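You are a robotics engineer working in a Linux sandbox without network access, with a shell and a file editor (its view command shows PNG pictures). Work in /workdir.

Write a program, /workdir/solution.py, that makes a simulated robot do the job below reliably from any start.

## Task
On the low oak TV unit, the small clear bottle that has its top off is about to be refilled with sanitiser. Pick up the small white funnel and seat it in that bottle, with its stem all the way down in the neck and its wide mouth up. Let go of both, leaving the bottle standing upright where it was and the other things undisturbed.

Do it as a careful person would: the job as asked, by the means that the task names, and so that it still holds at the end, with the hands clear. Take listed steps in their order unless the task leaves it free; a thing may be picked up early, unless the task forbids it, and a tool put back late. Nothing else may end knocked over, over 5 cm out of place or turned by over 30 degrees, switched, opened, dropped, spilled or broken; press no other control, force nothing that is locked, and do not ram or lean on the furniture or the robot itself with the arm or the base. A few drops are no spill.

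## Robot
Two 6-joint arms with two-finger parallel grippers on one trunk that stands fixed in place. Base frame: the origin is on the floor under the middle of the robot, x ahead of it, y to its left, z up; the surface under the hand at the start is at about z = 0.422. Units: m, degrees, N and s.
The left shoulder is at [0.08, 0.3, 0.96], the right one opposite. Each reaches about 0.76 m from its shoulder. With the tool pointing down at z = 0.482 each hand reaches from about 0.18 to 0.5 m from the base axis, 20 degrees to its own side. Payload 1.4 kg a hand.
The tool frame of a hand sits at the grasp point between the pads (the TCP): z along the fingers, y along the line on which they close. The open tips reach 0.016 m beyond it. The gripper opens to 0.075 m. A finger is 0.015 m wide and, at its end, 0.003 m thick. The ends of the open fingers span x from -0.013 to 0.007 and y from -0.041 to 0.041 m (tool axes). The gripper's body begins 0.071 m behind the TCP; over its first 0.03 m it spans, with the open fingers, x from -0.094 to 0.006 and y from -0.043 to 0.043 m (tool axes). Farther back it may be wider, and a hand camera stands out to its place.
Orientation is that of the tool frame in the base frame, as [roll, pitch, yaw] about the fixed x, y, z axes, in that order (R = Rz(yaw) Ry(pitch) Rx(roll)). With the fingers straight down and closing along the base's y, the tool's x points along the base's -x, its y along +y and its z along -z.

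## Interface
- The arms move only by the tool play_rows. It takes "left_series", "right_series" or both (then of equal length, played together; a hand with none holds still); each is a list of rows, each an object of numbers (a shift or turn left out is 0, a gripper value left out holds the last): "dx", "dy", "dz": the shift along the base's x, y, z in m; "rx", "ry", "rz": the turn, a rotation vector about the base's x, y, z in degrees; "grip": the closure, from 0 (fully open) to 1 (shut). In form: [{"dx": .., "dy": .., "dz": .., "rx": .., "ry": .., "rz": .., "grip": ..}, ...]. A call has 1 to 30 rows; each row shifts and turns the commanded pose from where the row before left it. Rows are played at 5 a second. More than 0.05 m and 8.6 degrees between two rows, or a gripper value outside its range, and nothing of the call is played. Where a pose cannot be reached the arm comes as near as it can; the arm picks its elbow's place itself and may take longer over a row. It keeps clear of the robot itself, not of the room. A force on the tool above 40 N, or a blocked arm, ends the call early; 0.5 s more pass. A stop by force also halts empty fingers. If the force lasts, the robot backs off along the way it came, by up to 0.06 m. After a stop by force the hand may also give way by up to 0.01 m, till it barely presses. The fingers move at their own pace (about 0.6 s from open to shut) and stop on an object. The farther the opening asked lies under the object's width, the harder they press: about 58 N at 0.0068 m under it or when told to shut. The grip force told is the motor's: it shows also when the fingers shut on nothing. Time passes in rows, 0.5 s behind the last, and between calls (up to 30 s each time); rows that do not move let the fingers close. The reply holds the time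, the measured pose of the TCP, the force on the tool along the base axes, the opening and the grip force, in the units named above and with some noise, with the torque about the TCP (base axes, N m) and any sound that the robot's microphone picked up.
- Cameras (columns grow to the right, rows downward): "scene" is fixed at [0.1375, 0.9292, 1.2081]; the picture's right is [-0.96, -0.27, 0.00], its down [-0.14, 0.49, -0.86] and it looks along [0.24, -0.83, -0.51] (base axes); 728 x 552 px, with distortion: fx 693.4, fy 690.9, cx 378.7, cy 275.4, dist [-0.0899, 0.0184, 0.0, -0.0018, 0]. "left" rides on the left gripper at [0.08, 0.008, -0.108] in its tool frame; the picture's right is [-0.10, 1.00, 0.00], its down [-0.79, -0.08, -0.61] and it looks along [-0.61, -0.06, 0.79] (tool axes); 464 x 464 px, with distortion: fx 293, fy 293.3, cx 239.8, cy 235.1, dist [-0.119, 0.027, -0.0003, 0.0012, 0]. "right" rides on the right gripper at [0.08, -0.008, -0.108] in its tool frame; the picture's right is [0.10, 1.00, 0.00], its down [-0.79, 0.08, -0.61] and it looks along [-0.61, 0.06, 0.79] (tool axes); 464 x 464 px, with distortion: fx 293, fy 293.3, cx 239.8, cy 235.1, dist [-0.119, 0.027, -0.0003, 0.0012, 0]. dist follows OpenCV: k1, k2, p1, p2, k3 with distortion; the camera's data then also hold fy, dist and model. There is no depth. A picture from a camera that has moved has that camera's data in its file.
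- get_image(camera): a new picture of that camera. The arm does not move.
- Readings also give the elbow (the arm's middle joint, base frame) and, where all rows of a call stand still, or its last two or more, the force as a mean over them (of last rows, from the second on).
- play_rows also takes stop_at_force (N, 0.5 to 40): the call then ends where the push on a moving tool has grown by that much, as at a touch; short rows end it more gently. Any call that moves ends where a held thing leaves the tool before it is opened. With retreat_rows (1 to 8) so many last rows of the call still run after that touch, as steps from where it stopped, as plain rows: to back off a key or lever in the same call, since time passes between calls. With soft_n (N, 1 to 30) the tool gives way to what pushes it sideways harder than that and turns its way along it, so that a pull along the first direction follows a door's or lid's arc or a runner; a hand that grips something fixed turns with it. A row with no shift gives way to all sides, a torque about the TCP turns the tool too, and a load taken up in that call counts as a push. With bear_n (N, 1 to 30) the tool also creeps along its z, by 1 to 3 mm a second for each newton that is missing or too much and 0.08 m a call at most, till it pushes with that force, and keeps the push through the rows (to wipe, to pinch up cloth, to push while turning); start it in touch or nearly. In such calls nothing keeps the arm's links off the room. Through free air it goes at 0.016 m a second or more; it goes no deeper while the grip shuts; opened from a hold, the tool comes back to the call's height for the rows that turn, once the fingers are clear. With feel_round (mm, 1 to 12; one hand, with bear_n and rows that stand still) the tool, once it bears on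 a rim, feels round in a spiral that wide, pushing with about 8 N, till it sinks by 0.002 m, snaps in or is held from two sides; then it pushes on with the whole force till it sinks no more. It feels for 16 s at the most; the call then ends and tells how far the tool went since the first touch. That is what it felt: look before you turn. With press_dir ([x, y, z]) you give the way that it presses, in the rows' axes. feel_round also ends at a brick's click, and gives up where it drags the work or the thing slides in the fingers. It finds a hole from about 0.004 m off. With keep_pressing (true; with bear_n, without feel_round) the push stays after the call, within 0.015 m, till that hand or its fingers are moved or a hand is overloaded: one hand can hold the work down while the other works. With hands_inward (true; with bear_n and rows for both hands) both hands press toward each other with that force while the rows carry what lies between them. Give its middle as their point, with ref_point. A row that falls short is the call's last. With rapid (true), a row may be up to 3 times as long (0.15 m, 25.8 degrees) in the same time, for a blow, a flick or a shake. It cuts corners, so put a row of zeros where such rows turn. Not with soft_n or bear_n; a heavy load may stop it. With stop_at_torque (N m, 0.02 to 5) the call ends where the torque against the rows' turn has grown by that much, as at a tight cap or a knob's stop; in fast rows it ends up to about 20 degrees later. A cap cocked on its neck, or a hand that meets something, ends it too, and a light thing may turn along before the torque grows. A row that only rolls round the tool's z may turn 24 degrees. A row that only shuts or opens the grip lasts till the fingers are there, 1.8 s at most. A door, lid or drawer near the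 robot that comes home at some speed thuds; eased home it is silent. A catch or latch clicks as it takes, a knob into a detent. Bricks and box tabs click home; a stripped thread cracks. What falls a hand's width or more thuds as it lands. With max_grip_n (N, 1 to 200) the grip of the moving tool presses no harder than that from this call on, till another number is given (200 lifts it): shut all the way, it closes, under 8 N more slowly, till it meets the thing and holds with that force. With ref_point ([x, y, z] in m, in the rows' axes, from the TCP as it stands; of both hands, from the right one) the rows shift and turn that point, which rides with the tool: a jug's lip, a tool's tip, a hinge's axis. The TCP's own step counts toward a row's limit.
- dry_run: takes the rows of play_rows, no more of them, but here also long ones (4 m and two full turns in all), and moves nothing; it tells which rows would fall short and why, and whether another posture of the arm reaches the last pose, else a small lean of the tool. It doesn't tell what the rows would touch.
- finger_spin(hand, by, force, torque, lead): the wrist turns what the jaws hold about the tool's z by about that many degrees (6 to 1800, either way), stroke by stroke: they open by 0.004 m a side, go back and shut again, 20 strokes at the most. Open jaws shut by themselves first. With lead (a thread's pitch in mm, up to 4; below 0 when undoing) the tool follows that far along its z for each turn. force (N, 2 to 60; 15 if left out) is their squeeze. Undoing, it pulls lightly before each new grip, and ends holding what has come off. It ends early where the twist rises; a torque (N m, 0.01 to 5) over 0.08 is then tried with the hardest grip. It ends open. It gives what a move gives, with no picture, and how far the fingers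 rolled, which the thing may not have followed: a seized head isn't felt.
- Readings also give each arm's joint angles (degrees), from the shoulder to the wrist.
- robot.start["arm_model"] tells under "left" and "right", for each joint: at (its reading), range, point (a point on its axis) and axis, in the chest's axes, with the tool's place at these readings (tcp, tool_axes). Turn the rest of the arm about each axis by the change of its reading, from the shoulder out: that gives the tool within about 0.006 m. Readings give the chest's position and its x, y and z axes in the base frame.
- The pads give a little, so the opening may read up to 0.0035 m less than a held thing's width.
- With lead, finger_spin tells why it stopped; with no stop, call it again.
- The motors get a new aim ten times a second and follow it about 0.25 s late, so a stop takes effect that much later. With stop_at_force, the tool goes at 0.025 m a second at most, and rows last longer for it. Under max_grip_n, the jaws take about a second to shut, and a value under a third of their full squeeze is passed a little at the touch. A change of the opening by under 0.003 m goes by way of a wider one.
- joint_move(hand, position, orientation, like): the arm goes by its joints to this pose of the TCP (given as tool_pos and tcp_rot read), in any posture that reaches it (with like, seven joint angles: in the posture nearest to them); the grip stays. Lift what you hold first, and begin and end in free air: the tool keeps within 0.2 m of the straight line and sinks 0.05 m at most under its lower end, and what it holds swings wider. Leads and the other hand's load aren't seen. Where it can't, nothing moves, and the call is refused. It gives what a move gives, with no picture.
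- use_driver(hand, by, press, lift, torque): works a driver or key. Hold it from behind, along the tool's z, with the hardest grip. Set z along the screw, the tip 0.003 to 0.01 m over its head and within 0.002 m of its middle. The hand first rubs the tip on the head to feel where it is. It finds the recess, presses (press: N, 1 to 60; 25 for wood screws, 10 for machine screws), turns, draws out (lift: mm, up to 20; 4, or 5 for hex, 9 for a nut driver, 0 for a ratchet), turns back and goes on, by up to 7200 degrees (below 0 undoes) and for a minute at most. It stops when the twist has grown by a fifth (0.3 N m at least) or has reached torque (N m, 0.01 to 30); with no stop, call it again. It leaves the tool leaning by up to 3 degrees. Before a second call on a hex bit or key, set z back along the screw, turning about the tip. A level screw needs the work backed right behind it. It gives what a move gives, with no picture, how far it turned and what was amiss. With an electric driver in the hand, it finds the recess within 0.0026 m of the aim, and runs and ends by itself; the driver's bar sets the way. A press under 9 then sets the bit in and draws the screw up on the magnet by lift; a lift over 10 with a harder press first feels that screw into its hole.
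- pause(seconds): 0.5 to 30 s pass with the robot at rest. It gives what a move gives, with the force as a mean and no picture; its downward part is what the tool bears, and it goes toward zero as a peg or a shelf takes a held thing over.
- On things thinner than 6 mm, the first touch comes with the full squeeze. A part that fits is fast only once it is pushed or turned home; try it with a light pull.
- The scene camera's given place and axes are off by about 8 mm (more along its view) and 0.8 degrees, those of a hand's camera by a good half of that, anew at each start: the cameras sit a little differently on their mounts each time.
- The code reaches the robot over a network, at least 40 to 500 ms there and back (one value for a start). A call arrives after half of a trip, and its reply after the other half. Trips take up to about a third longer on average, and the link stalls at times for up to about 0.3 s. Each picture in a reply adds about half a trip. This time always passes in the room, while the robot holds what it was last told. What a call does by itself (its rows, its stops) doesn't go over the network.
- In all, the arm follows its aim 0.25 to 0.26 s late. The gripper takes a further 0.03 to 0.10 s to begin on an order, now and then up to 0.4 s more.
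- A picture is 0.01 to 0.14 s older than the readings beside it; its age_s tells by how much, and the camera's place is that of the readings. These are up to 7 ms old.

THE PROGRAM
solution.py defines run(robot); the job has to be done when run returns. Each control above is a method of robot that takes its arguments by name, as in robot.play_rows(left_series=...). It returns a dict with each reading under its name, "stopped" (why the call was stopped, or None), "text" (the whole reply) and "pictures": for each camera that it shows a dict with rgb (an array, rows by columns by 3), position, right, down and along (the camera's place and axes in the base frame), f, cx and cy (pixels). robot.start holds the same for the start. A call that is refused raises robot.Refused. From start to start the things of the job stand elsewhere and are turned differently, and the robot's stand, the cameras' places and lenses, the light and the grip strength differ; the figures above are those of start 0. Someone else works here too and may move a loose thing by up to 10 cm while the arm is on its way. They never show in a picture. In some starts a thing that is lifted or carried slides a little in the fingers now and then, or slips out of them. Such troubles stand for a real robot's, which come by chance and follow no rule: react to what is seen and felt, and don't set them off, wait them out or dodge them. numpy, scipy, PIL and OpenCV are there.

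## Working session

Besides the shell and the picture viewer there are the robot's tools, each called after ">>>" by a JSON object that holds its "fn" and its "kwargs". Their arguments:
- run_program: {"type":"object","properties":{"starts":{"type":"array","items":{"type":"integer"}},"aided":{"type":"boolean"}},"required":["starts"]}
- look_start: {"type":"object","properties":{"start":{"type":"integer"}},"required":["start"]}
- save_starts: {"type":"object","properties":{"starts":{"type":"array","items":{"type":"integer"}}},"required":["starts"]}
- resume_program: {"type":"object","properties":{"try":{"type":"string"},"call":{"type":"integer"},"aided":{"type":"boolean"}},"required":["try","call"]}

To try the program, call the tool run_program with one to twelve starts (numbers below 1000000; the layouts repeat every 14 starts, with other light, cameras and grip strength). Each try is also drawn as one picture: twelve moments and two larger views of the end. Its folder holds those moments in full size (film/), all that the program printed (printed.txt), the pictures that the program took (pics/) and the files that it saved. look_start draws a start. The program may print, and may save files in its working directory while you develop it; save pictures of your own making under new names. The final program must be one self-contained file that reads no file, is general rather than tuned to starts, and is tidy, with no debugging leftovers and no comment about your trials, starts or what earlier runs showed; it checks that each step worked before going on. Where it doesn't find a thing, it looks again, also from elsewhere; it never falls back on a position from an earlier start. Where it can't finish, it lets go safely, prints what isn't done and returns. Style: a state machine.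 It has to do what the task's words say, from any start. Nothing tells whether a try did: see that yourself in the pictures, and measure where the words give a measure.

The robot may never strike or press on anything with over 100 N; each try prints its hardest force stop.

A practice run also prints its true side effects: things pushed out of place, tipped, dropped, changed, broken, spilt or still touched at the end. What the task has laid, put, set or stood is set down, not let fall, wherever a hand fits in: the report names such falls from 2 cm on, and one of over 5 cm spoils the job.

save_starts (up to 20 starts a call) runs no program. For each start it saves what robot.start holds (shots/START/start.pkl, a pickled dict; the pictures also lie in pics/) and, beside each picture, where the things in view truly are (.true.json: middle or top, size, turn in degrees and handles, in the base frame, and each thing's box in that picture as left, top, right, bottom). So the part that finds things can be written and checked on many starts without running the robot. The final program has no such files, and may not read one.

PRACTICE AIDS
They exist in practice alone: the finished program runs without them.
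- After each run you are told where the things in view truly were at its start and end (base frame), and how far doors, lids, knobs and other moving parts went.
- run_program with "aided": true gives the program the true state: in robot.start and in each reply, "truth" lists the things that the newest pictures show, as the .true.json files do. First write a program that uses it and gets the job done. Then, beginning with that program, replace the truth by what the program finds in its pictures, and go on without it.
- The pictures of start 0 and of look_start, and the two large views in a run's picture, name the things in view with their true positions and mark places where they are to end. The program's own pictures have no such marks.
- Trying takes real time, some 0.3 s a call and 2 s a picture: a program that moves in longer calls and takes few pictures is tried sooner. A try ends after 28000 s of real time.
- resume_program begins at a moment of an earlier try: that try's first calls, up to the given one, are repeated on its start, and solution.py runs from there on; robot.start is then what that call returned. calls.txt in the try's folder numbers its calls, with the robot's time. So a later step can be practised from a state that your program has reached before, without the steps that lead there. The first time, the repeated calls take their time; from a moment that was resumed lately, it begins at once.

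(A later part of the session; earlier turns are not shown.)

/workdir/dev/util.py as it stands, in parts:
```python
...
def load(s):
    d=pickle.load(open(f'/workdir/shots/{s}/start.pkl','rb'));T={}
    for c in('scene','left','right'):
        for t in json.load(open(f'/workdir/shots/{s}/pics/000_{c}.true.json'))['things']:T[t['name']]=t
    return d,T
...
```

```bash
cd /workdir; cat src/a_head.py src/b_vision.py
```

```text
"""Seat the small white funnel in the open clear bottle on the TV unit.

The funnel is gripped across its rim. Funnel, bottle and fingers are located by
fitting their outlines to the pictures, and the last centimetres of each move
are steered by what the hand's own camera sees. Lengths are in metres.
"""
from collections import namedtuple
from itertools import product

import cv2
import numpy as np
from scipy.spatial.transform import Rotation

UP = np.array([0.0, 0.0, 1.0])
LEVEL = np.array([1.0, 1.0, 0.0])
TABLE_Z = 0.422
TABLE_AREA = ((0.20, -0.42), (0.80, 0.40))  # the part of the room that is searched
FUNNEL_HEIGHT, FUNNEL_RADIUS = 0.047, 0.023
BOTTLE_HEIGHT = 0.091
SEAT = 0.021  # height of a seated funnel's rim over the neck
OPEN_GAP = 0.075

Pose = namedtuple("Pose", "pos axis")  # middle of a round thing's mouth, and the way it faces


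# ---------------------------------------------------------------- geometry

def unit(v):
    return v / np.maximum(np.linalg.norm(v, axis=-1, keepdims=True), 1e-12)


def length(v):
    return np.linalg.norm(v, axis=-1)


def dot(a, b):
    return np.sum(a * b, axis=-1)


def turn(vector):
    return Rotation.from_rotvec(vector).as_matrix()


def turn_onto(a, b):
    """The smallest rotation vector that takes direction a to direction b."""
    cross = np.cross(a, b)
    return unit(cross) * np.arctan2(length(cross), a @ b)


def degrees_between(a, b):
    return np.degrees(length(turn_onto(a, b)))


def bearing(angle):
    return np.stack([np.cos(angle), np.sin(angle), np.zeros_like(angle)], -1)


def frame_along(axis):
    """Axes whose z is the given one and whose y is level."""
    y = np.cross(UP, axis)
    y = unit(y) if length(y) > 1e-6 else np.array([0.0, 1.0, 0.0])
    return np.column_stack([np.cross(y, axis), y, axis])


def at_height(pos, z):
    return pos * LEVEL + UP * z


def lattice(*axes):
    return np.stack(np.meshgrid(*axes, indexing="ij"), -1).reshape(-1, len(axes))


def along_lines(corners, count):
    """Evenly spread points on a chain of lines, and the chain's direction at each."""
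    corners = np.asarray(corners, float)
    sides = np.diff(corners, axis=0)
    shares = (np.arange(count) + 0.5) / count
    points = corners[:-1, None] + sides[:, None] * shares[:, None]
    return points.reshape(-1, corners.shape[1]), np.repeat(unit(sides), count, axis=0)


# ---------------------------------------------------------------- pictures

def sample(image, pixels):
    """The image's values at the given places, interpolated."""
    flat = pixels.reshape(-1, 2)
    padded = np.zeros((len(flat) // 1024 * 1024 + 1024, 2), np.float32)
    padded[:len(flat)] = flat
    values = cv2.remap(image, padded.reshape(-1, 1024, 2), None, cv2.INTER_LINEAR,
                       borderMode=cv2.BORDER_REPLICATE)
    values = values.reshape((-1,) + image.shape[2:])[:len(flat)]
    return values.reshape(pixels.shape[:-1] + image.shape[2:])


class View:
    """A picture with its camera, and the channels that the searches work on."""

    def __init__(self, picture):
        self.pos = np.array(picture["position"], float)
        u, _, vt = np.linalg.svd(np.column_stack([picture[k] for k in ("right", "down", "along")]))
        self.axes = u @ vt
        self.focal = np.array([picture["f"], picture.get("fy", picture["f"])], float)
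        self.centre = np.array([picture["cx"], picture["cy"]], float)
        self.dist = np.array(picture.get("dist", np.zeros(5)), float)

        self.rgb = cv2.GaussianBlur(np.asarray(picture["rgb"], np.float32), (0, 0), 0.6)
        red, green, blue = cv2.split(cv2.GaussianBlur(self.rgb, (0, 0), 1.0) + 1.0)
        brown = (red > 1.2 * green) & (blue < 0.55 * red) & (red > 15)
        share = float(np.median(blue[brown] / red[brown])) if brown.sum() > 500 else 0.2
        self.wood_red = float(np.median(red[brown])) if brown.sum() > 500 else 100.0
        # Oak in any shade is near zero in this channel; white and clear plastic stand out.
        self.pale = self.rgb[..., 2] - share * self.rgb[..., 0]
        self.paleness = (blue / red - share) / (1 - share)
        self.wood = ((self.paleness < 0.22) & (red > 1.05 * green) & (red > 10)).astype(np.float32)
        whitish = (self.paleness > 0.6) & (red > 0.5 * self.wood_red)
        oak = np.median(self.rgb[brown], axis=0) if brown.sum() > 500 else np.array([100.0, 70.0, 20.0])
        white = np.median(self.rgb[whitish], axis=0) if whitish.sum() > 500 else np.array([100.0, 100.0, 90.0])
        # Pink is what no mix of oak and white gives.
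        self.pink = (self.rgb @ unit(np.cross(oak, white)) / (length(self.rgb) + 30)).astype(np.float32)
        self.free = np.zeros_like(self.wood)  # where the picture shows the room
        self.free[2:-2, 2:-2] = 1

    def project(self, points):
        local = (points - self.pos) @ self.axes
        flat = np.clip(local[..., :2] / np.maximum(local[..., 2:], 1e-3), -2, 2)
        x, y = flat[..., 0], flat[..., 1]
        r2 = x * x + y * y
        k1, k2, p1, p2, k3 = self.dist
        bounded = np.minimum(r2, 2.0)
        gain = 1 + bounded * (k1 + bounded * (k2 + bounded * k3))
        u = x * gain + 2 * p1 * x * y + p2 * (r2 + 2 * x * x)
        v = y * gain + p1 * (r2 + 2 * y * y) + 2 * p2 * x * y
        return np.stack([u, v], -1) * self.focal + self.centre

    def at(self, image, points):
        return sample(image, self.project(points))

    def shows(self, points):
        return self.at(self.free, points) > 0.99

    def pixel_size(self, point):
        return length(point - self.pos) / self.focal[0]

    def blank(self, points):
        """Mark the part of the picture that a convex body covers."""
        hull = cv2.convexHull(np.round(self.project(points)).astype(np.int32))
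        cv2.fillConvexPoly(self.free, hull, 0)


# ---------------------------------------------------------------- shapes

class Shape:
    """A body of revolution: radius and height in mm, from its foot up to its mouth at zero.

    Each ring is (radius, height, kind, arc): a bright "line" or a "step" that is bright on
    its outside, on the "near" or "far" half of the body or "all" round it.
    """

    def __init__(self, profile, rings=()):
        self.profile = np.array(profile, float) / 1000
        self.rings = [(r / 1000, z / 1000, kind, arc) for r, z, kind, arc in rings]
        self.height = -self.profile[0, 1]

    def covers(self, pose, eye, points, margin=0.0):
        """Whether the lines of sight to the points pass through the body."""
        sight = unit(points - eye)
        nearest = dot(pose.pos - pose.axis * self.height / 2 - eye, sight)
        steps = nearest[:, None] + np.linspace(-0.6, 0.6, 90) * self.height
        offset = eye + sight[:, None] * steps[..., None] - pose.pos
        z = offset @ pose.axis
        radius = np.interp(z, self.profile[:, 1], self.profile[:, 0] + margin, left=0, right=0)
        return (dot(offset, offset) - z * z < radius * radius - 1e-12).any(axis=1)

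    def _contour(self, reach, rise, step):
        """Rows of (radius, height, angle, tangent's r and z, normal's r and z) on the contour."""
        chain = np.vstack([[0, self.profile[0, 1]], self.profile, [0, 0]])
        sides = np.diff(chain, axis=0)
        normals = unit(sides[:, ::-1] * [1, -1])
        rows = []
        for i, (r, z) in enumerate(self.profile):
            angles = self._angles(r, step)
            faces = [n[0] * (reach * np.cos(angles) - r) + n[1] * (rise - z) for n in normals[i:i + 2]]
            between = unit(normals[i] + normals[i + 1])
            rows += [(r, z, a, 0, 0, *between) for a in angles[faces[0] * faces[1] < 0]]
        for start, side, normal in zip(self.profile[:-1], sides[1:], normals[1:]):
            for r, z in along_lines([start, start + side], max(1, round(length(side) / step)))[0]:
                cosine = (r - normal[1] * (rise - z) / normal[0]) / max(reach, 1e-6)
                if abs(cosine) < 1:
                    rows += [(r, z, sign * np.arccos(cosine), *side, *normal) for sign in (1, -1)]
        return rows

    @staticmethod
    def _angles(radius, step):
        count = max(10, int(2 * np.pi * radius / step))
        return (np.arange(count) + 0.5) * 2 * np.pi / count

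    def edges(self, pose, eye, step):
        """Points on the edges seen from the eye, the way to each one's dark side, and its kind."""
        frame = frame_along(pose.axis)
        local = (eye - pose.pos) @ frame
        rows = self._contour(np.hypot(local[0], local[1]), local[2], step)
        kinds = ["outline"] * len(rows)
        for r, z, kind, arc in self.rings:
            angles = self._angles(r, step)
            keep = {"all": angles >= 0, "near": np.cos(angles) > 0.3, "far": np.cos(angles) < -0.3}[arc]
            rows += [(r, z, a, 0, 0, -1, 0) for a in angles[keep]]
            kinds += [kind] * int(keep.sum())
        r, z, angle, tangent_r, tangent_z, normal_r, normal_z = np.array(rows).T[..., None]
        radial = bearing(angle[:, 0] + np.arctan2(local[1], local[0])) @ frame.T
        points = pose.pos + radial * r + pose.axis * z
        tangents = np.where(tangent_z == 0, np.cross(pose.axis, radial),
                            radial * tangent_r + pose.axis * tangent_z)
        outward = unit(np.cross(tangents, points - eye))
        outward *= np.sign(dot(outward, radial * normal_r + pose.axis * normal_z))[:, None]
        kinds = np.array(kinds)
        keep = (kinds != "outline") | ~self.covers(pose, eye, points + 0.0004 * outward)
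        if not 0.1 < local[2] / length(local) < 0.7 or step > 0.002:
            keep &= kinds != "step"  # too near another edge to be told from it
        return points[keep], outward[keep], kinds[keep]


FUNNEL = Shape([(3.6, -47), (4.3, -26), (22, -4), (23, 0)], [(22.2, 0, "step", "near")])
BOTTLE = Shape([(14, -91), (15.5, -88), (15.5, -24), (14, -18), (10, -14.5), (9.5, -14), (9.5, 0)],
               [(10.3, -14, "line", "all"), (14.5, -88, "line", "far")])


def strengths(view, points, outward, kinds, offsets):
    """How plainly each edge shows at each offset (in pixels), and the pixels to a metre there."""
    pixels = view.project(points)
    across = (view.project(points + 1e-4 * outward) - pixels) / 1e-4
    scale, across = length(across), unit(across)
    places = pixels[:, None] + across[:, None] * offsets[:, None]
    half = np.where(kinds == "line", np.maximum(1.5, 0.0013 * scale), 0.7)[:, None, None] * across[:, None]
    inner, middle, outer = (sample(view.pale, places + k * half) for k in (-1, 0, 1))
    step = inner - outer
    against_other = sample(view.wood, pixels + 4 * across)[:, None] < 0.5
    step = np.where((kinds == "outline")[:, None] & against_other, np.abs(step), step)
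    return np.where((kinds == "line")[:, None], middle - (inner + outer) / 2, step), scale


def peaks(strength, offsets, reach):
    """Offset and height of the best peak in each row, near ones preferred."""
    inner = strength[:, 1:-1]
    is_peak = (inner >= strength[:, :-2]) & (inner >= strength[:, 2:])
    best = np.argmax(inner * is_peak * np.exp(-0.5 * (offsets[1:-1] / reach) ** 2), axis=1)
    row = np.arange(len(best))
    a, b, c = (strength[row, best + k] for k in range(3))
    fine = np.clip(0.5 * (a - c) / np.minimum(a - 2 * b + c, -1e-6), -1, 1) * (offsets[1] - offsets[0])
    return offsets[best + 1] + fine, np.maximum(b, 0) * is_peak[row, best]


def robust_solve(jacobian, misses, weights, spread, prior, prior_sd):
    """Least squares that discounts misses beyond the spread and is drawn toward a prior."""
    x = np.zeros(jacobian.shape[1])
    stiffness = (0.5 / np.asarray(prior_sd)) ** 2
    for widening in (3, 2, 1, 1, 1):
        w = weights / (1 + ((misses - jacobian @ x) / (spread * widening)) ** 2)
        x = np.linalg.solve(jacobian.T @ (jacobian * w[:, None]) + np.diag(stiffness),
                            jacobian.T @ (w * misses) + stiffness * prior)
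    return x


def fit(view, shape, guess, shift_sd=0.02, tilt_sd=5.0, hidden_by=None, reaches=(6, 4, 3, 2, 1.5, 1.5)):
    """Refine a pose on the picture's edges. Gives it with the share of edges that agree."""
    pose = guess
    step = max(0.0012, 1.5 * view.pixel_size(guess.pos))
    for reach in reaches:
        points, outward, kinds = shape.edges(pose, view.pos, step)
        keep = view.shows(points)
        if hidden_by is not None:
            keep &= ~FUNNEL.covers(hidden_by, view.pos, points, margin=0.0015)
        if keep.mean() < 0.3:
            return guess, 0.0
        points, outward, kinds = points[keep], outward[keep], kinds[keep]
        offsets = np.arange(-reach - 0.5, reach + 0.51, 0.5)
        strength, scale = strengths(view, points, outward, kinds, offsets)
        misses, heights = peaks(strength, offsets, reach)
        weights = np.clip(heights / max(np.median(heights), 4.0), 0, 1) ** 2
        tilt_axes = frame_along(pose.axis)[:, :2]
        jacobian = np.column_stack([outward, np.cross(points - pose.pos, outward) @ tilt_axes]) * scale[:, None]
        prior = np.r_[guess.pos - pose.pos, turn_onto(pose.axis, guess.axis) @ tilt_axes]
        x = robust_solve(jacobian, misses, weights, reach / 4, prior, [shift_sd] * 3 + [np.radians(tilt_sd)] * 2)
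        pose = Pose(pose.pos + x[:3], turn(tilt_axes @ x[3:]) @ pose.axis)
    agree = (np.abs(misses - jacobian @ x) < 0.8) & (heights > 3)
    return pose, float(agree.mean())


def match(view, shape, pose, shifts, on_wood=True, hidden_by=None):
    """How well the shape fits the picture at each shift from the pose, from 0 to 1."""
    pixel = view.pixel_size(pose.pos)
    points, outward, kinds = shape.edges(pose, view.pos, max(0.003, 2.5 * pixel))
    half = outward * max(0.0016, 1.5 * pixel)
    places = points + shifts[:, None]
    seen = view.shows(places)
    if hidden_by is not None:
        seen &= ~FUNNEL.covers(hidden_by, view.pos, points, margin=0.002)
    inner, middle, outer = (view.at(view.pale, places + k * half) for k in (-1, 0, 1))
    step = inner - outer if on_wood else np.abs(inner - outer)
    strength = np.where(kinds == "line", 2 * middle - inner - outer, step)
    clear = np.tanh(strength / (4 + 0.5 * np.abs(np.minimum(inner, outer)) * on_wood + 0.1 * view.wood_red))
    weights = np.where(kinds == "outline", 1.0, 0.4) * seen
    return dot(clear, weights) / np.maximum(weights.sum(axis=1), 0.6 * np.sum(kinds == "outline"))
```

```bash
cd /workdir; cat src/c_scan.py src/d_arm.py; cat dev/build.py dev/util.py
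```

```text
# ---------------------------------------------------------------- finding things

LYING = np.arctan2(FUNNEL_RADIUS - FUNNEL.profile[0, 0], FUNNEL_HEIGHT)  # slope of a lying funnel's axis
STANDING = Pose(UP * (TABLE_Z + FUNNEL_HEIGHT), UP)
UPSIDE_DOWN = Pose(UP * TABLE_Z, -UP)
BOTTLE_STANDING = Pose(UP * (TABLE_Z + BOTTLE_HEIGHT), UP)


def lying(angle):
    return Pose(UP * (TABLE_Z + FUNNEL_RADIUS * np.cos(LYING)),
                bearing(angle) * np.cos(LYING) + UP * np.sin(LYING))


def scan(view, shape, stances, area=TABLE_AREA, least=0.55):
    """The places on the table where the shape may be in one of the stances, best first."""
    step = max(0.002, 1.6 * view.pixel_size(np.r_[np.mean(area, axis=0), TABLE_Z]))
    places = lattice(*(np.arange(lo, hi, step) for lo, hi in zip(*area)), [0.0])
    ring = bearing(np.arange(8) * np.pi / 4) * 0.04
    found = []
    for stance in stances:
        middles = places + stance.pos - stance.axis * shape.height / 4
        likely = view.shows(middles) & (view.at(view.wood, middles) < 0.5)
        likely[likely] = view.at(view.wood, at_height(middles[likely], TABLE_Z + 0.01)[:, None] + ring).mean(1) > 0.3
        kept = places[likely]
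        _, tiles = np.unique(np.floor(kept[:, :2] / (12 * step)) @ [1000, 1], return_inverse=True)
        for tile in range(tiles.max(initial=-1) + 1):
            group = kept[tiles == tile]
            middle = group.mean(axis=0)
            scores = match(view, shape, Pose(stance.pos + middle, stance.axis), group - middle)
            if scores.max() > least:
                found.append((scores.max(), Pose(stance.pos + group[scores.argmax()], stance.axis)))
    best = []
    for score, pose in sorted(found, key=lambda f: -f[0]):
        if all(length((pose.pos - other.pos) * LEVEL) > 0.028 for _, other in best):
            best.append((score, pose))
    return best


def cap_pinkness(view, bottle):
    """How pink it is where a cap on this bottle would be; None if that place is hidden."""
    cap = bottle.pos + lattice([-0.004, 0, 0.004], [-0.004, 0, 0.004], [-0.008, -0.003, 0.002])
    if view.shows(cap).mean() < 0.6:
        return None
    return float(np.median(view.at(view.pink, cap[view.shows(cap)])))


def scan_pump(view):
    """The likeliest place of the tall pump bottle: a clear body on the oak under a black top."""
    places = lattice(*(np.arange(lo, hi, 0.004) for lo, hi in zip(*TABLE_AREA)), [TABLE_Z])
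    brightness = view.rgb.max(axis=2) / view.wood_red
    black = ((brightness < 0.6) & (view.wood < 0.5)).astype(np.float32)
    clear = ((view.pale > 0.12 * view.wood_red) & (view.wood < 0.5)).astype(np.float32)
    places = places[view.shows(places + UP * 0.2) & (view.at(black, places + UP * 0.2) > 0.5)]

    def share(image, radius, heights):
        offsets = (bearing(np.arange(8) * np.pi / 4) * radius + UP * np.array(heights)[:, None, None]).reshape(-1, 3)
        points = places[:, None] + offsets
        seen = view.shows(points)
        return dot(view.at(image, points), seen) / np.maximum(seen.sum(axis=1), len(offsets) / 2)

    scores = (share(black, 0.011, [0.195, 0.205]) * share(black, 0.003, [0.22, 0.235])
              * share(clear, 0.018, [0.01, 0.04, 0.07, 0.1, 0.13]) * (1 - share(black, 0.03, [0.19]))
              * np.minimum(1, 2 * share(view.wood, 0.06, [0.0])))
    if scores.max(initial=0) < 0.3:
        return []
    return [(scores.max(), Pose(places[scores > 0.9 * scores.max()].mean(axis=0), UP))]


def find_wall(views):
    """The table's far edge as (direction away from the robot, distance), or None."""
    places = lattice(np.arange(0.1, 1.0, 0.005), np.arange(-0.6, 0.5, 0.005), [TABLE_Z])
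    seen = sum(view.shows(places + shift).astype(float) for view, shift in views)
    wood = sum(view.at(view.wood * view.free, places + shift) for view, shift in views) / np.maximum(seen, 1)
    places, wood = places[seen > 0], wood[seen > 0]
    best = (30, None)
    for away in bearing(np.radians(np.arange(-100, 100, 1.5))):
        distance = places @ away
        band = np.maximum(distance / 0.005, 0).astype(int)
        total, count = (np.convolve(np.bincount(band, w, 300), np.ones(4) / 4, "valid") for w in (wood, 0 * wood + 1))
        share = total / np.maximum(count, 1)
        drop = (share[:-5] - share[5:]) * np.minimum(count[:-5], count[5:])
        drop[:40] = 0
        if drop.max() > best[0]:
            best = (drop.max(), (away, (drop.argmax() + 4.5) * 0.005))
    return best[1]


# ---------------------------------------------------------------- the arms

GRIP_POINT = np.array([-0.005, 0.0, 0.003])  # where the funnel's mouth is held, in the tool frame
GRIP_FORCE = 6
ROW_TIME = 0.2

# One finger in the tool frame, in mm, with y counted outward from its pad.
FINGER_EDGES = (
    [(-4.2, 0, 15), (-9.7, 0, 9), (-16.9, 0, 0), (-23, 0, -9), (-29.2, 0, -19), (-35.2, 0, -28)],
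    [(7, 4.5, 13), (7, 6, 5), (7, 7.5, -5), (7, 10.7, -15), (7, 15, -25), (7, 19.1, -35)],
)
FINGER_HULL = np.array([(7, 0, 16), (-5, 0, 16), (7, 4, 15), (7, 0, -62), (7, 35, -62), (-55, 0, -62)]) / 1000
FINGER_FRAME = np.vstack([FINGER_HULL[:3] * 1000] + [along_lines(chain, 4)[0] for chain in (
    [(7, 0, -62), (7, 0, 16), (-5, 0, 16), (-35, 0, -28), (-60, 0, -50), (-94, 0, -60), (-94, 20, -60),
     (-40, 35, -62), (7, 35, -62), (7, 17, -30), (7, 4, 15)],
    [(-40, 35, -62), (-20, 12, -20)])]) / 1000
# Balls (x, y, z, radius) round the gripper's body, its shaft, and the camera on its stalk.
HAND_BALLS = np.array(
    [(x, y, -86, 17) for x in (-8, -43, -80) for y in (-30, 0, 30)]
    + [(-43, 0, z, 31) for z in (-120, -150, -180)]
    + [(x, 0, -126, 9) for x in (0, 20, 40, 60)] + [(86, 0, -116, 24)]) / 1000


def both_fingers(points, gap):
    moved = points + [0, gap / 2, 0]
    return np.stack([moved, moved * [1, -1, 1]])


class Stopped(Exception):
    """A move was ended early by the robot."""


class Arm:
    """One arm: its kinematics, and moves that allow for the friction in its joints.

    Joint angles here are: bearing, upper arm from the vertical, elbow's bend, wrist's bend,
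    wrist's side bend and roll. Tool axes are the true ones, which differ from those read by `skew`.
    """

    USUAL_LAG = np.radians([0.1, 0.75, 0.3, 0.45, 0.2, 0.3])  # a joint stops this far short of its aim

    def __init__(self, robot, name):
        self.robot, self.name = robot, name
        model = robot.start["arm_model"][name]
        moving = [0, 1, 3, 4, 5, 6]
        chest = np.array(robot.start["chest position"])
        points, tcp = np.array(model["point"])[moving] + chest, np.array(model["tcp"]) + chest
        tool = Rotation.from_matrix(np.array(model["tool_axes"]).T).as_matrix()
        wrist = points[5] + tool[:, 2] * ((points[4] - points[5]) @ tool[:, 2])
        self.base = at_height(points[0], points[1, 2])
        self.links = length(np.diff([self.base, *points[1:4], wrist], axis=0))
        self.wrist = (wrist - tcp) @ tool
        self.skew = np.eye(3)
        at = self.solve(tcp, tool)[0]
        signs = np.sign(dot(self.chain(at)[3], np.array(model["axis"])[moving]))
        spans = np.radians(np.array(model["range"]) - np.array(model["at"])[:, None])[moving]
        self.limits = np.sort(at[:, None] + signs[:, None] * spans).T
        self.lag = np.array([-self.USUAL_LAG, self.USUAL_LAG])
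        self.mount = None  # how far the camera sits from its given place, in the tool frame
        self.finger_views = []
        self.read(robot.start)
        self.aim = self.joints

    def read(self, reply):
        self.pos = np.array(reply[self.name + "_tool_pos"], float)
        self.read_rot = Rotation.from_euler("xyz", reply[self.name + "_tcp_rot"], degrees=True).as_matrix()
        self.gap = reply[self.name + "_finger_gap"]
        self.joints = self.solve(self.pos, self.rot)[0]

    @property
    def rot(self):
        return self.read_rot @ self.skew

    def solve(self, pos, rot):
        """Joint angles for tool poses, and the reach that is left at each."""
        rot = rot @ self.skew.T
        wrist = pos + rot @ self.wrist - self.base
        around = np.arctan2(wrist[..., 1], wrist[..., 0])
        ahead, side = bearing(around), bearing(around + np.pi / 2)
        z = rot[..., 2]
        pitch = np.arctan2(dot(z, ahead), z[..., 2]) % (2 * np.pi)
        side_bend = np.arcsin(np.clip(dot(z, side), -1, 1))
        level_y = unit(side - z * dot(z, side)[..., None])
        roll = np.arctan2(dot(np.cross(level_y, rot[..., 1]), z), dot(level_y, rot[..., 1]))
        offset, upper, fore, last = self.links
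        out = dot(wrist, ahead) - offset - last * np.sin(pitch)
        rise = wrist[..., 2] - last * np.cos(pitch)
        span = np.hypot(out, rise)
        elbow = np.arccos(np.clip((span ** 2 - upper ** 2 - fore ** 2) / (2 * upper * fore), -1, 1))
        shoulder = np.arctan2(out, rise) - np.arctan2(fore * np.sin(elbow), upper + fore * np.cos(elbow))
        joints = np.stack([around, shoulder, elbow, pitch - shoulder - elbow, side_bend, roll], -1)
        return joints, upper + fore - span

    def chain(self, joints):
        """Tool position and axes as they would be read, then the joints' places and axes."""
        around, shoulder, elbow, bend, side_bend, roll = np.moveaxis(joints, -1, 0)[..., None]
        ahead, side = bearing(around[..., 0]), bearing(around[..., 0] + np.pi / 2)
        places = [self.base + 0 * ahead]
        for link, pitch in zip(self.links, (np.pi / 2, shoulder, shoulder + elbow, shoulder + elbow + bend)):
            way = ahead * np.sin(pitch) + UP * np.cos(pitch)
            places.append(places[-1] + link * way)
        z = way * np.cos(side_bend) + side * np.sin(side_bend)
        level_y = side * np.cos(side_bend) - way * np.sin(side_bend)
        y = level_y * np.cos(roll) + np.cross(z, level_y) * np.sin(roll)
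        rot = np.stack([np.cross(y, z), y, z], -1)
        axes = [UP + 0 * ahead, side, side, side, np.cross(way, side), z]
        return places[-1] - rot @ self.wrist, rot, np.stack(places + places[-1:], -2), np.stack(axes, -2)

    def can_take(self, joints, spare):
        margin = np.radians(4)
        return (spare > 0.002) & np.all((joints > self.limits[0] + margin) & (joints < self.limits[1] - margin), -1)

    def balls(self, joints, gap):
        """Centres and radii of balls that cover the fingers, the hand and the forearm."""
        pos, rot, places, axes = self.chain(joints)
        fingers = both_fingers(FINGER_FRAME, gap).reshape(-1, 3)
        hand = pos[..., None, :] + np.vstack([fingers, HAND_BALLS[:, :3]]) @ np.swapaxes(rot @ self.skew, -1, -2)
        elbow, bend, wrist = (places[..., k, :] for k in (2, 3, 4))
        motor = wrist - 0.058 * axes[..., 4, :]
        links = [motor, (motor + bend) / 2] + [bend + (elbow - bend) * share for share in (0, 0.2, 0.4, 0.6)]
        radii = np.r_[np.zeros(len(fingers)), HAND_BALLS[:, 3], np.full(len(links), 0.045)]
        return np.concatenate([hand, np.stack(links, -2)], -2), radii

    def line(self, pos, rot, start=None):
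        """Joint angles along a straight move, and whether the arm can make it."""
        start_pos, start_rot = start or (self.pos, self.rot)
        shares = np.linspace(0, 1, 9)[:, None]
        rots = turn(shares * Rotation.from_matrix(rot @ start_rot.T).as_rotvec()) @ start_rot
        joints, spare = self.solve(start_pos + shares * (pos - start_pos), rots)
        return joints, self.can_take(joints, spare)[1:].all()

    def play(self, rows, **options):
        for first in range(0, len(rows), 30):
            reply = self.robot.play_rows(**{self.name + "_series": rows[first:first + 30]}, **options)
            self.read(reply)
            if reply["stopped"]:
                self.aim = self.joints
                raise Stopped(reply["stopped"])

    def follow(self, path, speed):
        """Move along a path of joint angles, aiming each joint ahead by what it will lag."""
        path = np.vstack([self.joints, path])
        pos, rot = self.chain(path)[:2]
        turned = Rotation.from_matrix(rot[1:] @ np.swapaxes(rot[:-1], -1, -2)).magnitude()
        times = np.r_[0, np.cumsum(np.maximum(length(np.diff(pos, axis=0)) / speed, turned / np.radians(25)))]
        moments = np.linspace(0, times[-1], 2 + int(times[-1] / ROW_TIME))
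        steps = np.column_stack([np.interp(moments, times, angles) for angles in path.T])
        aims, lead = [self.aim], self.aim - self.joints
        for before, after in zip(steps, steps[1:]):
            lead = np.clip(lead + np.clip(6 * (after - before), -self.USUAL_LAG * 2, self.USUAL_LAG * 2), *self.lag)
            aims.append(after + lead)
        pos, rot = self.chain(np.array(aims))[:2]
        turns = Rotation.from_matrix(rot[1:] @ np.swapaxes(rot[:-1], -1, -2)).as_rotvec(degrees=True)
        rows = [dict(zip(("dx", "dy", "dz", "rx", "ry", "rz"), row))
                for row in np.hstack([np.diff(pos, axis=0), turns]).tolist()]
        self.aim = aims[-1]
        self.play(rows + [{"dx": 0.0}] * 2)
        pressed = (lead == self.lag) & (np.abs(steps[-1] - steps[-2]) > 1e-4)
        self.lag += 0.6 * pressed * (self.aim - self.joints - self.lag)
        self.lag = np.clip(self.lag, np.outer([-2.5, 0], self.USUAL_LAG), np.outer([0, 2.5], self.USUAL_LAG))

    def move(self, pos, rot=None, speed=0.04):
        path, possible = self.line(pos, self.rot if rot is None else rot)
        if possible:
            self.follow(path, speed)
        return possible

    def trim(self, point, target, tolerance=0.0005):
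        """Bring a point that rides with the tool over a target, by the wrist, which sticks least."""
        local = (point - self.pos) @ self.rot
        for _ in range(6):
            point = self.pos + self.rot @ local
            miss = (target - point)[:2]
            if length(miss) < tolerance:
                break
            places, axes = self.chain(self.joints)[2:]
            reach = np.cross(axes[3:5], point - places[3:5])[:, :2]
            change = np.linalg.solve(reach @ reach.T + 4e-4 * np.eye(2), reach @ miss)
            self.follow(self.joints + np.r_[0, 0, 0, change, 0], 0.02)

    def set_fingers(self, closure):
        self.play([{"grip": closure}] + [{"dx": 0.0}] * 3, max_grip_n=GRIP_FORCE)

    def look(self, picture=None):
        """A picture from this hand, with the camera put where it truly is and the hand blanked."""
        view = View(picture or self.robot.get_image(camera=self.name)["pictures"][self.name])
        view.pos, view.axes = (view.pos - self.pos) @ self.read_rot, self.read_rot.T @ view.axes
        if self.gap > 0.06 and len(self.finger_views) < 4:
            self.finger_views.append(finger_scores(view, self.gap))
            scores = np.sum(self.finger_views, axis=0)
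            self.mount = MOUNT_SHIFTS[scores > scores.max() - 0.01 * len(self.finger_views)].mean(axis=0)
        view.pos = view.pos + self.mount
        for finger in both_fingers(FINGER_HULL, self.gap):
            view.blank(finger)
        view.blank(lattice([0.007, -0.06], [-0.075, 0.075], [-0.062, -0.1]))
        view.pos, view.axes = self.pos + self.rot @ view.pos, self.rot @ view.axes
        return view

    def level(self, view, upright):
        """Correct the tool's axes and the view by the seen axis of something that stands upright."""
        fix = turn(turn_onto(upright, UP))
        self.skew = self.read_rot.T @ fix @ self.rot
        view.pos, view.axes = self.pos + fix @ (view.pos - self.pos), fix @ view.axes
        return lambda pose: Pose(self.pos + fix @ (pose.pos - self.pos), fix @ pose.axis)


MOUNT_SHIFTS = lattice(np.arange(-10, 10.1, 1), np.arange(-8, 8.1, 0.5), np.arange(-13, 13.1, 1)) / 1000


def finger_scores(view, gap):
    """How well the fingers' edges fit a picture, given in the tool frame, for each shift of the camera."""
    brightness = view.rgb.mean(axis=2)
    scores = 0
    for edge, outward in zip(FINGER_EDGES, (-1, 1)):
        for points, side in zip(both_fingers(along_lines(edge, 2)[0] / 1000, gap), (1, -1)):
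            pixels = view.project(points - MOUNT_SHIFTS[:, None])
            across = unit(view.project(points + [0, 0.001 * side * outward, 0]) - view.project(points))
            inner, outer = sample(view.rgb, pixels - across), sample(view.rgb, pixels + across)
            dark = (sample(brightness, pixels - 4 * across) < 90) & (sample(view.wood, pixels - 4 * across) < 0.5)
            contrast = length(outer - inner)
            scores += (dark * contrast / (contrast + 25)).mean(axis=1) / 4
    return scores - 0.01 * dot(MOUNT_SHIFTS, MOUNT_SHIFTS) / 0.006 ** 2
import glob,sys
src=''.join(open(f).read() for f in sorted(glob.glob('/workdir/src/*.py')))
open('/workdir/dev/core.py','w').write(src)
if len(sys.argv)>1:
    open('/workdir/solution.py','w').write(src+''.join('\n\n'+open(f).read() for f in sys.argv[1:] if f!='final'))
import sys,pickle,json,time;sys.path.insert(0,'/workdir/dev')
from core import *
from mont import mont
np.set_printoptions(precision=1,suppress=True,linewidth=220)
FN,BN='small funnel','small white-topped spray bottle'
def load(s):
    d=pickle.load(open(f'/workdir/shots/{s}/start.pkl','rb'));T={}
    for c in('scene','left','right'):
        for t in json.load(open(f'/workdir/shots/{s}/pics/000_{c}.true.json'))['things']:T[t['name']]=t
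    return d,T
def draw(view,items,size=450,half=None,flip=False,gamma=.7):
    UV=[]
    for shape,pose in items:
        P,N,K=shape.edges(pose,view.pos,.0025);UV.append((view.project(P),K))
    a=np.vstack([u for u,k in UV]);c=(a.min(0)+a.max(0))/2
    half=half or np.abs(a-c).max()*1.25;k=size/2/half*(-1 if flip else 1)
    M=np.array([[k,0,size/2-k*c[0]],[0,k,size/2-k*c[1]]])
    im=cv2.warpAffine((255*(view.rgb/255)**gamma).astype(np.uint8)[...,::-1].copy(),M,(size,size),flags=cv2.INTER_CUBIC)
    for uv,K in UV:
        for u,kk in zip((uv-c)*k+size/2,K): cv2.circle(im,tuple(int(x*16) for x in u),16,(0,255,0) if kk=='outline' else (0,0,255),-1,cv2.LINE_AA,4)
    return im
```

View /workdir/start0/pics/000_scene.png

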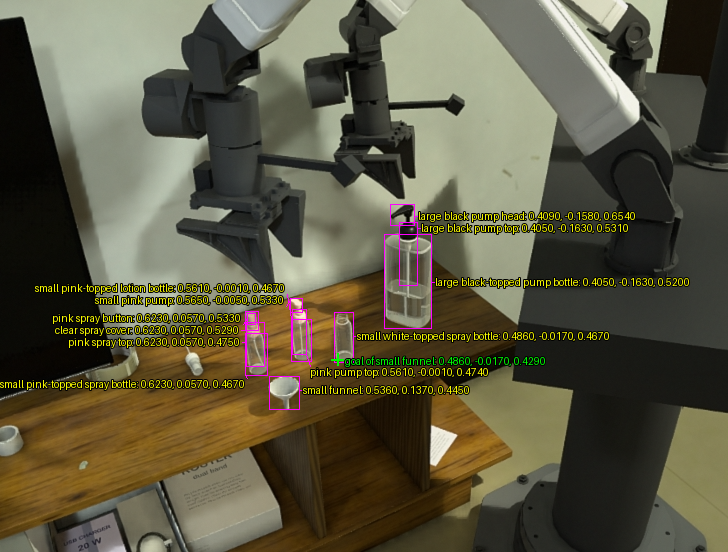

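```bash
cd /workdir; ls runs/004_start0 runs/004_start0/pics | head -70; cat runs/004_start0/calls.txt | head -20; sed -n '/^def run/,$p' solution.py; cat dev/mont.py; cat shots/0/pics/000_scene.true.json | head -c 2500
```

```text
runs/004_start0:
calls.txt
film
film.png
fr.pkl
log.pkl
pics
printed.txt
solution.py

runs/004_start0/pics:
000_left.json
000_left.png
000_right.json
000_right.png
000_scene.json
000_scene.png
071_left.json
071_left.png
075_left.json
075_left.png
082_left.json
082_left.png
089_left.json
089_left.png
096_left.json
096_left.png
097_scene.json
097_scene.png
099_left.json
099_left.png
101_left.json
101_left.png
104_left.json
104_left.png
105_scene.json
105_scene.png
107_left.json
107_left.png
108_scene.json
108_scene.png
110_left.json
110_left.png
111_scene.json
111_scene.png
113_left.json
113_left.png
114_scene.json
114_scene.png
1 2.6 s play_rows
2 5.3 s play_rows
3 7.2 s play_rows
4 9.1 s play_rows
5 11.1 s play_rows
6 13.1 s play_rows
7 15.0 s play_rows
8 17.0 s play_rows
9 18.9 s play_rows
10 20.9 s play_rows
11 22.9 s play_rows
12 24.8 s play_rows
13 26.8 s play_rows
14 28.8 s play_rows
15 30.7 s play_rows
16 32.7 s play_rows
17 34.7 s play_rows
18 36.6 s play_rows
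19 38.6 s play_rows
20 39.9 s play_rows
def run(robot):
    h=H(robot); a=Arm(robot.start,'left')
    F=np.array(truth(robot.start,'small funnel')['centre']);F[2]=0.469
    B=np.array(truth(robot.start,'small white-topped spray bottle')['centre']);B[2]=0.513
    h.go('right',[0.27,-0.26,0.80],tool_rot(20,0),tag='park')
    hd=np.degrees(np.arctan2(F[1]-0.3,F[0]-0.06))
    R=tool_rot(hd,40)
    h.go('left',F+[0,0,.17],R)
    h.go('left',F+[0,0,.06],R)
    def ik(p,R,q):
        for i in range(8):
            pp,RR,P,A=a.fk(q)
            q=q+np.linalg.solve(np.vstack([np.cross(A,pp-P).T,A.T]),np.r_[p-pp,Rot.from_matrix(R@RR.T).as_rotvec()])
        return q
    q0=ik(*h.cmd['left'],np.radians(np.array(h.last['left_joint angles'])[[0,1,3,4,5,6]]))
    def play(qs,hold=2):
        rows=[]
        for q in qs:
            p,Rq=a.fk(q)[:2];p0,R0=h.cmd['left']
            rows.append(dict(zip(('dx','dy','dz','rx','ry','rz'),map(float,np.r_[p-p0,Rot.from_matrix(Rq@R0.T).as_rotvec(degrees=True)]))))
            h.cmd['left']=(p,Rq)
        h.last=robot.play_rows(left_series=rows+[{'dx':0.}]*hold)
        return ik(*h.pose('left'),qs[-1])
    rng=np.random.default_rng(0);D=[]
    q=q0.copy()
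    band=np.radians([.1,.8,-.55,-.8,.3,.4])
    for mode in('slow','fast','dither'):
      for k in range(16):
        qn=q0+rng.uniform(-1,1,6)*np.radians([.5,1.5,1.5,1.8,1,1])
        if mode=='slow': qs=[q+(qn-q)*f for f in np.linspace(0,1,6)[1:]]
        elif mode=='fast': qs=[qn]
        else:
            qs=[qn+band*s*(-1)**j for j,s in enumerate(np.linspace(1.7,.7,6)) for _ in range(2)]+[qn]
        m=play(qs);q=qn
        D.append((mode,qn,m))
    pickle.dump(D,open('fr.pkl','wb'))
    h.go('left',F+[0,0,.06],R)
    G=np.array([-.004,0,.004])
    def settle(p,R,n=5):
        for i in range(n):
            pm,Rm=h.pose('left')
            if np.linalg.norm(pm-p)<.001: break
            h.go('left',h.cmd['left'][0]+(p-pm),None,step=.01,tag='settle')
    pos=F
    for d in(.035,.015,0,0):
        v=View(h.pic('left')['pictures']['left'])
        if d>.03: pos,sc=search(FUNNEL,v,pos,UP)
        pos,ax,res,part,w=fit(FUNNEL,v,pos,UP)
        pm,Rm=h.pose('left');print('in tool',(pos-pm)@Rm*1000,np.degrees(ax[:2]))
        settle(pos-Rm@G+[0,0,d],Rm)
    h.pic('left');h.pic('scene')
    h.last=robot.play_rows(left_series=[{'grip':1.0}]*10,max_grip_n=6);print(h.last['left_finger_gap'],h.last['left_grip_force'])
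    h.log.append(('shut',h.last))
    def state():
        r=h.pic('left');v=View(r['pictures']['left']);pm,Rm=h.pose('left')
        pos,ax,res,part,w=fit(FUNNEL,v,pm+Rm@G,UP);print('held',(pos-pm)@Rm*1000,np.degrees(ax[:2]),truth(r,'small funnel'))
    state()
    h.go('left',h.cmd['left'][0]+[0,0,.03],step=.01,tag='lift');state()
    h.go('left',h.cmd['left'][0]+[0,0,.12],step=.02,tag='lift');state();h.pic('scene')
    hd=np.degrees(np.arctan2(B[1]-0.3,B[0]-0.06));R=tool_rot(hd,40)
    for d in(0.11,0.085,0.065):
        h.go('left',B+[0,0,d],R,step=.02,tag=f'b{d}'); state();h.pic('scene')
    h.save()
import sys,cv2,numpy as np
def mont(ims,out,cols=3,size=None):
    if size: ims=[cv2.resize(i,size,interpolation=cv2.INTER_CUBIC if size[0]>i.shape[1] else cv2.INTER_AREA) for i in ims]
    h=max(i.shape[0] for i in ims);w=max(i.shape[1] for i in ims)
    rows=(len(ims)+cols-1)//cols
    M=np.zeros((rows*h,cols*w,3),np.uint8)
    for k,i in enumerate(ims): M[k//cols*h:k//cols*h+i.shape[0],k%cols*w:k%cols*w+i.shape[1]]=i
    cv2.imwrite(out,M)
if __name__=='__main__':
    mont([cv2.imread(f) for f in sys.argv[3:]],sys.argv[1],int(sys.argv[2]))
{"time_s": 0.0, "things": [{"name": "small funnel", "centre": [0.536, 0.137, 0.445], "size": [0.048, 0.046, 0.047], "yaw": -7.0, "tilt": 0, "foot_top_z": [0.422, 0.469], "box": [269, 376, 299, 409]}, {"name": "small white-topped spray bottle", "centre": [0.486, -0.017, 0.467], "size": [0.031, 0.031, 0.091], "yaw": -60.0, "tilt": 0, "foot_top_z": [0.422, 0.513], "box": [334, 312, 353, 362]}, {"name": "large black pump head", "centre": [0.409, -0.158, 0.654], "handles": [[0.405, -0.163, 0.663]], "moves": "slides", "axis": [0.0, 0.0, -1.0], "now": -0.0, "shut_open": [0.0, 0.014], "box": [390, 204, 414, 225]}, {"name": "large black pump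 top", "centre": [0.405, -0.163, 0.531], "size": [0.033, 0.033, 0.197], "yaw": 165.0, "tilt": 0, "foot_top_z": [0.432, 0.63], "box": [399, 222, 417, 285]}, {"name": "large black-topped pump bottle", "centre": [0.405, -0.163, 0.52], "size": [0.086, 0.054, 0.197], "yaw": 165.0, "tilt": 0, "foot_top_z": [0.422, 0.619], "box": [384, 234, 431, 328]}, {"name": "small pink pump", "centre": [0.565, -0.005, 0.533], "handles": [[0.561, -0.001, 0.537]], "moves": "slides", "axis": [0.0, 0.0, -1.0], "now": -0.0, "shut_open": [0.0, 0.006], "box": [290, 298, 302, 312]}, {"name": "pink pump top", "centre": [0.561, -0.001, 0.474], "size": [0.023, 0.023, 0.092], "yaw": -41.0, "tilt": 0, "foot_top_z": [0.428, 0.52], "box": [292, 309, 306, 354]}, {"name": "small pink-topped lotion bottle", "centre": [0.561, -0.001, 0.467], "size": [0.031, 0.031, 0.091], "yaw": -41.0, "tilt": 0, "foot_top_z": [0.422, 0.513], "box": [291, 319, 311, 361]}, {"name": "pink spray button", "centre": [0.623, 0.057, 0.533], "handles": [[0.623, 0.057, 0.54]], "moves": "slides", "axis": [0.0, 0.0, -1.0], "now": -0.0, "shut_open": [0.0, 0.005], "box": [247, 313, 255, 324]}, {"name": "clear spray cover", "centre": [0.623, 0.057, 0.529], "size": [0.019, 0.018, 0.028], "yaw": -35.0, "tilt": 0, "foot_top_z": [0.515, 0.543], "box": [245, 311, 258, 330]}, {"name": "pink spray top", "centre": [0.623, 0.057, 0.475], "size": [0.023, 0.023, 0.094], "yaw": -35.0, "tilt": 0, "foot_top_z": [0.428, 0.522], "box": [246, 322, 264, 366]}, {"name": "small pink-topped spray bottle", "centre": [0.623, 0.057, 0.467], "size": [0.031, 0.031, 0.091], "yaw": -35.0, "tilt": 0, "foot_top_z": [0.422, 0.513], "box": [245, 333, 267, 375]}]}
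```

```bash
cd /workdir; cat runs/004_start0/pics/071_left.json; echo; python3 - <<'E'
import pickle
d=pickle.load(open('shots/3/start.pkl','rb'))
print(d.keys()); print({k:v for k,v in d['pictures']['left'].items() if k!='rgb'})
print(d['arm_model']['left']['range'], d['arm_model']['left']['at'])
for s in range(14):
    d=pickle.load(open(f'shots/{s}/start.pkl','rb'));print(s,d['left_tool_pos'],d['left_tcp_rot'],d['right_tool_pos'],d['right_tcp_rot'],d['pictures']['scene']['position'])
E
df -h /workdir | tail -1
```

```text
{"position": [0.4111, 0.1891, 0.5602], "right": [0.3994, 0.9148, 0.0609], "down": [0.1826, -0.1445, 0.9725], "along": [0.8985, -0.3772, -0.2247], "f": 293.0, "cx": 239.8, "cy": 235.1, "fy": 293.3, "dist": [-0.119, 0.027, -0.0003, 0.0012, 0], "model": "radial", "age_s": 0.092}
dict_keys(['stopped', 'text', 'clock', 'left_tool_pos', 'left_tcp_rot', 'left_force', 'left_ft_torque', 'left_finger_gap', 'left_grip_force', 'left_joint angles', 'left_elbow', 'right_tool_pos', 'right_tcp_rot', 'right_force', 'right_ft_torque', 'right_finger_gap', 'right_grip_force', 'right_joint angles', 'right_elbow', 'chest position', 'chest axes', 'pictures', 'arm_model'])
{'position': array([0.2878, 0.1472, 0.8577]), 'right': array([ 0.1014,  0.9948, -0.0093]), 'down': array([ 0.7849, -0.0743,  0.6153]), 'along': array([ 0.6113, -0.0696, -0.7883]), 'f': 293.0, 'cx': 239.8, 'cy': 235.1, 'fy': 293.3, 'dist': array([-0.119 ,  0.027 , -0.0003,  0.0012,  0.    ]), 'model': 'radial', 'age_s': 0.106}
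[[-148.0, 173.0], [-88.0, 118.0], [0.0, 0.0], [2.0, 175.0], [-88.0, 88.0], [2.0, 178.0], [-118.0, 118.0]] [24.48, 41.94, 0.0, 102.58, 35.12, 89.51, 24.34]
0 [0.4399, 0.2894, 0.7993] [-179.6, 0.4, 179.6] [0.3878, -0.0773, 0.7458] [-179.9, 0.4, -179.7] [0.1375 0.9292 1.2081]
1 [0.4301, 0.1481, 0.8075] [-179.6, 0.0, 180.0] [0.3884, -0.2056, 0.7269] [-179.8, 0.6, -179.9] [0.4846 0.6771 1.4367]
2 [0.4495, 0.2454, 0.7405] [-179.6, -0.5, -180.0] [0.3642, -0.1544, 0.7724] [-179.9, 0.4, -179.8] [0.0869 0.5051 0.9857]
3 [0.3695, 0.1377, 0.7512] [-179.4, 0.1, 179.9] [0.3735, -0.1283, 0.8095] [-179.9, 0.3, -179.8] [0.415  0.5817 1.0136]
4 [0.3482, 0.2337, 0.8146] [-179.5, 0.5, -180.0] [0.3862, -0.0836, 0.8182] [-179.9, 0.3, -179.7] [0.5822 0.5921 1.1455]
5 [0.3699, 0.1364, 0.7779] [-179.3, 0.2, 179.7] [0.3877, -0.242, 0.7433] [-179.8, 0.5, -180.0] [0.8626 0.2404 1.0751]
6 [0.3572, 0.1696, 0.8057] [179.8, 0.2, -180.0] [0.4214, -0.1848, 0.7844] [179.5, 0.2, 180.0] [0.767  0.2357 1.1329]
7 [0.4426, 0.2884, 0.8296] [-179.6, 0.3, 179.9] [0.3903, -0.0573, 0.783] [-179.8, 0.3, -179.7] [0.2486 0.5668 1.1555]
8 [0.389, 0.0723, 0.7556] [-179.6, 0.5, 179.8] [0.3452, -0.1963, 0.7688] [-179.9, 0.7, -179.9] [ 0.0861 -0.5419  1.081 ]
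9 [0.3928, 0.3282, 0.8196] [179.6, 0.1, 179.5] [0.3308, -0.0406, 0.8008] [179.5, 0.1, -179.8] [0.0236 0.6342 0.9799]
10 [0.4447, 0.1649, 0.7443] [179.8, 0.4, -180.0] [0.442, -0.2128, 0.7969] [179.5, 0.1, 180.0] [0.3429 0.4782 1.1404]
11 [0.3794, 0.1081, 0.7635] [-179.4, 0.2, 179.8] [0.4221, -0.2245, 0.8301] [-179.4, -0.4, -179.9] [0.6092 0.335  1.2532]
12 [0.3995, 0.2025, 0.7516] [-179.8, 0.3, 180.0] [0.3565, -0.1723, 0.7874] [-179.8, 0.3, -179.9] [0.1824 0.4847 1.1706]
13 [0.3834, 0.097, 0.8147] [-179.3, 0.5, 179.8] [0.3916, -0.1558, 0.7904] [-179.8, 0.6, -179.8] [0.8096 0.4777 0.9856]
/dev/vda        252G  1.5G   80G   2% /
```

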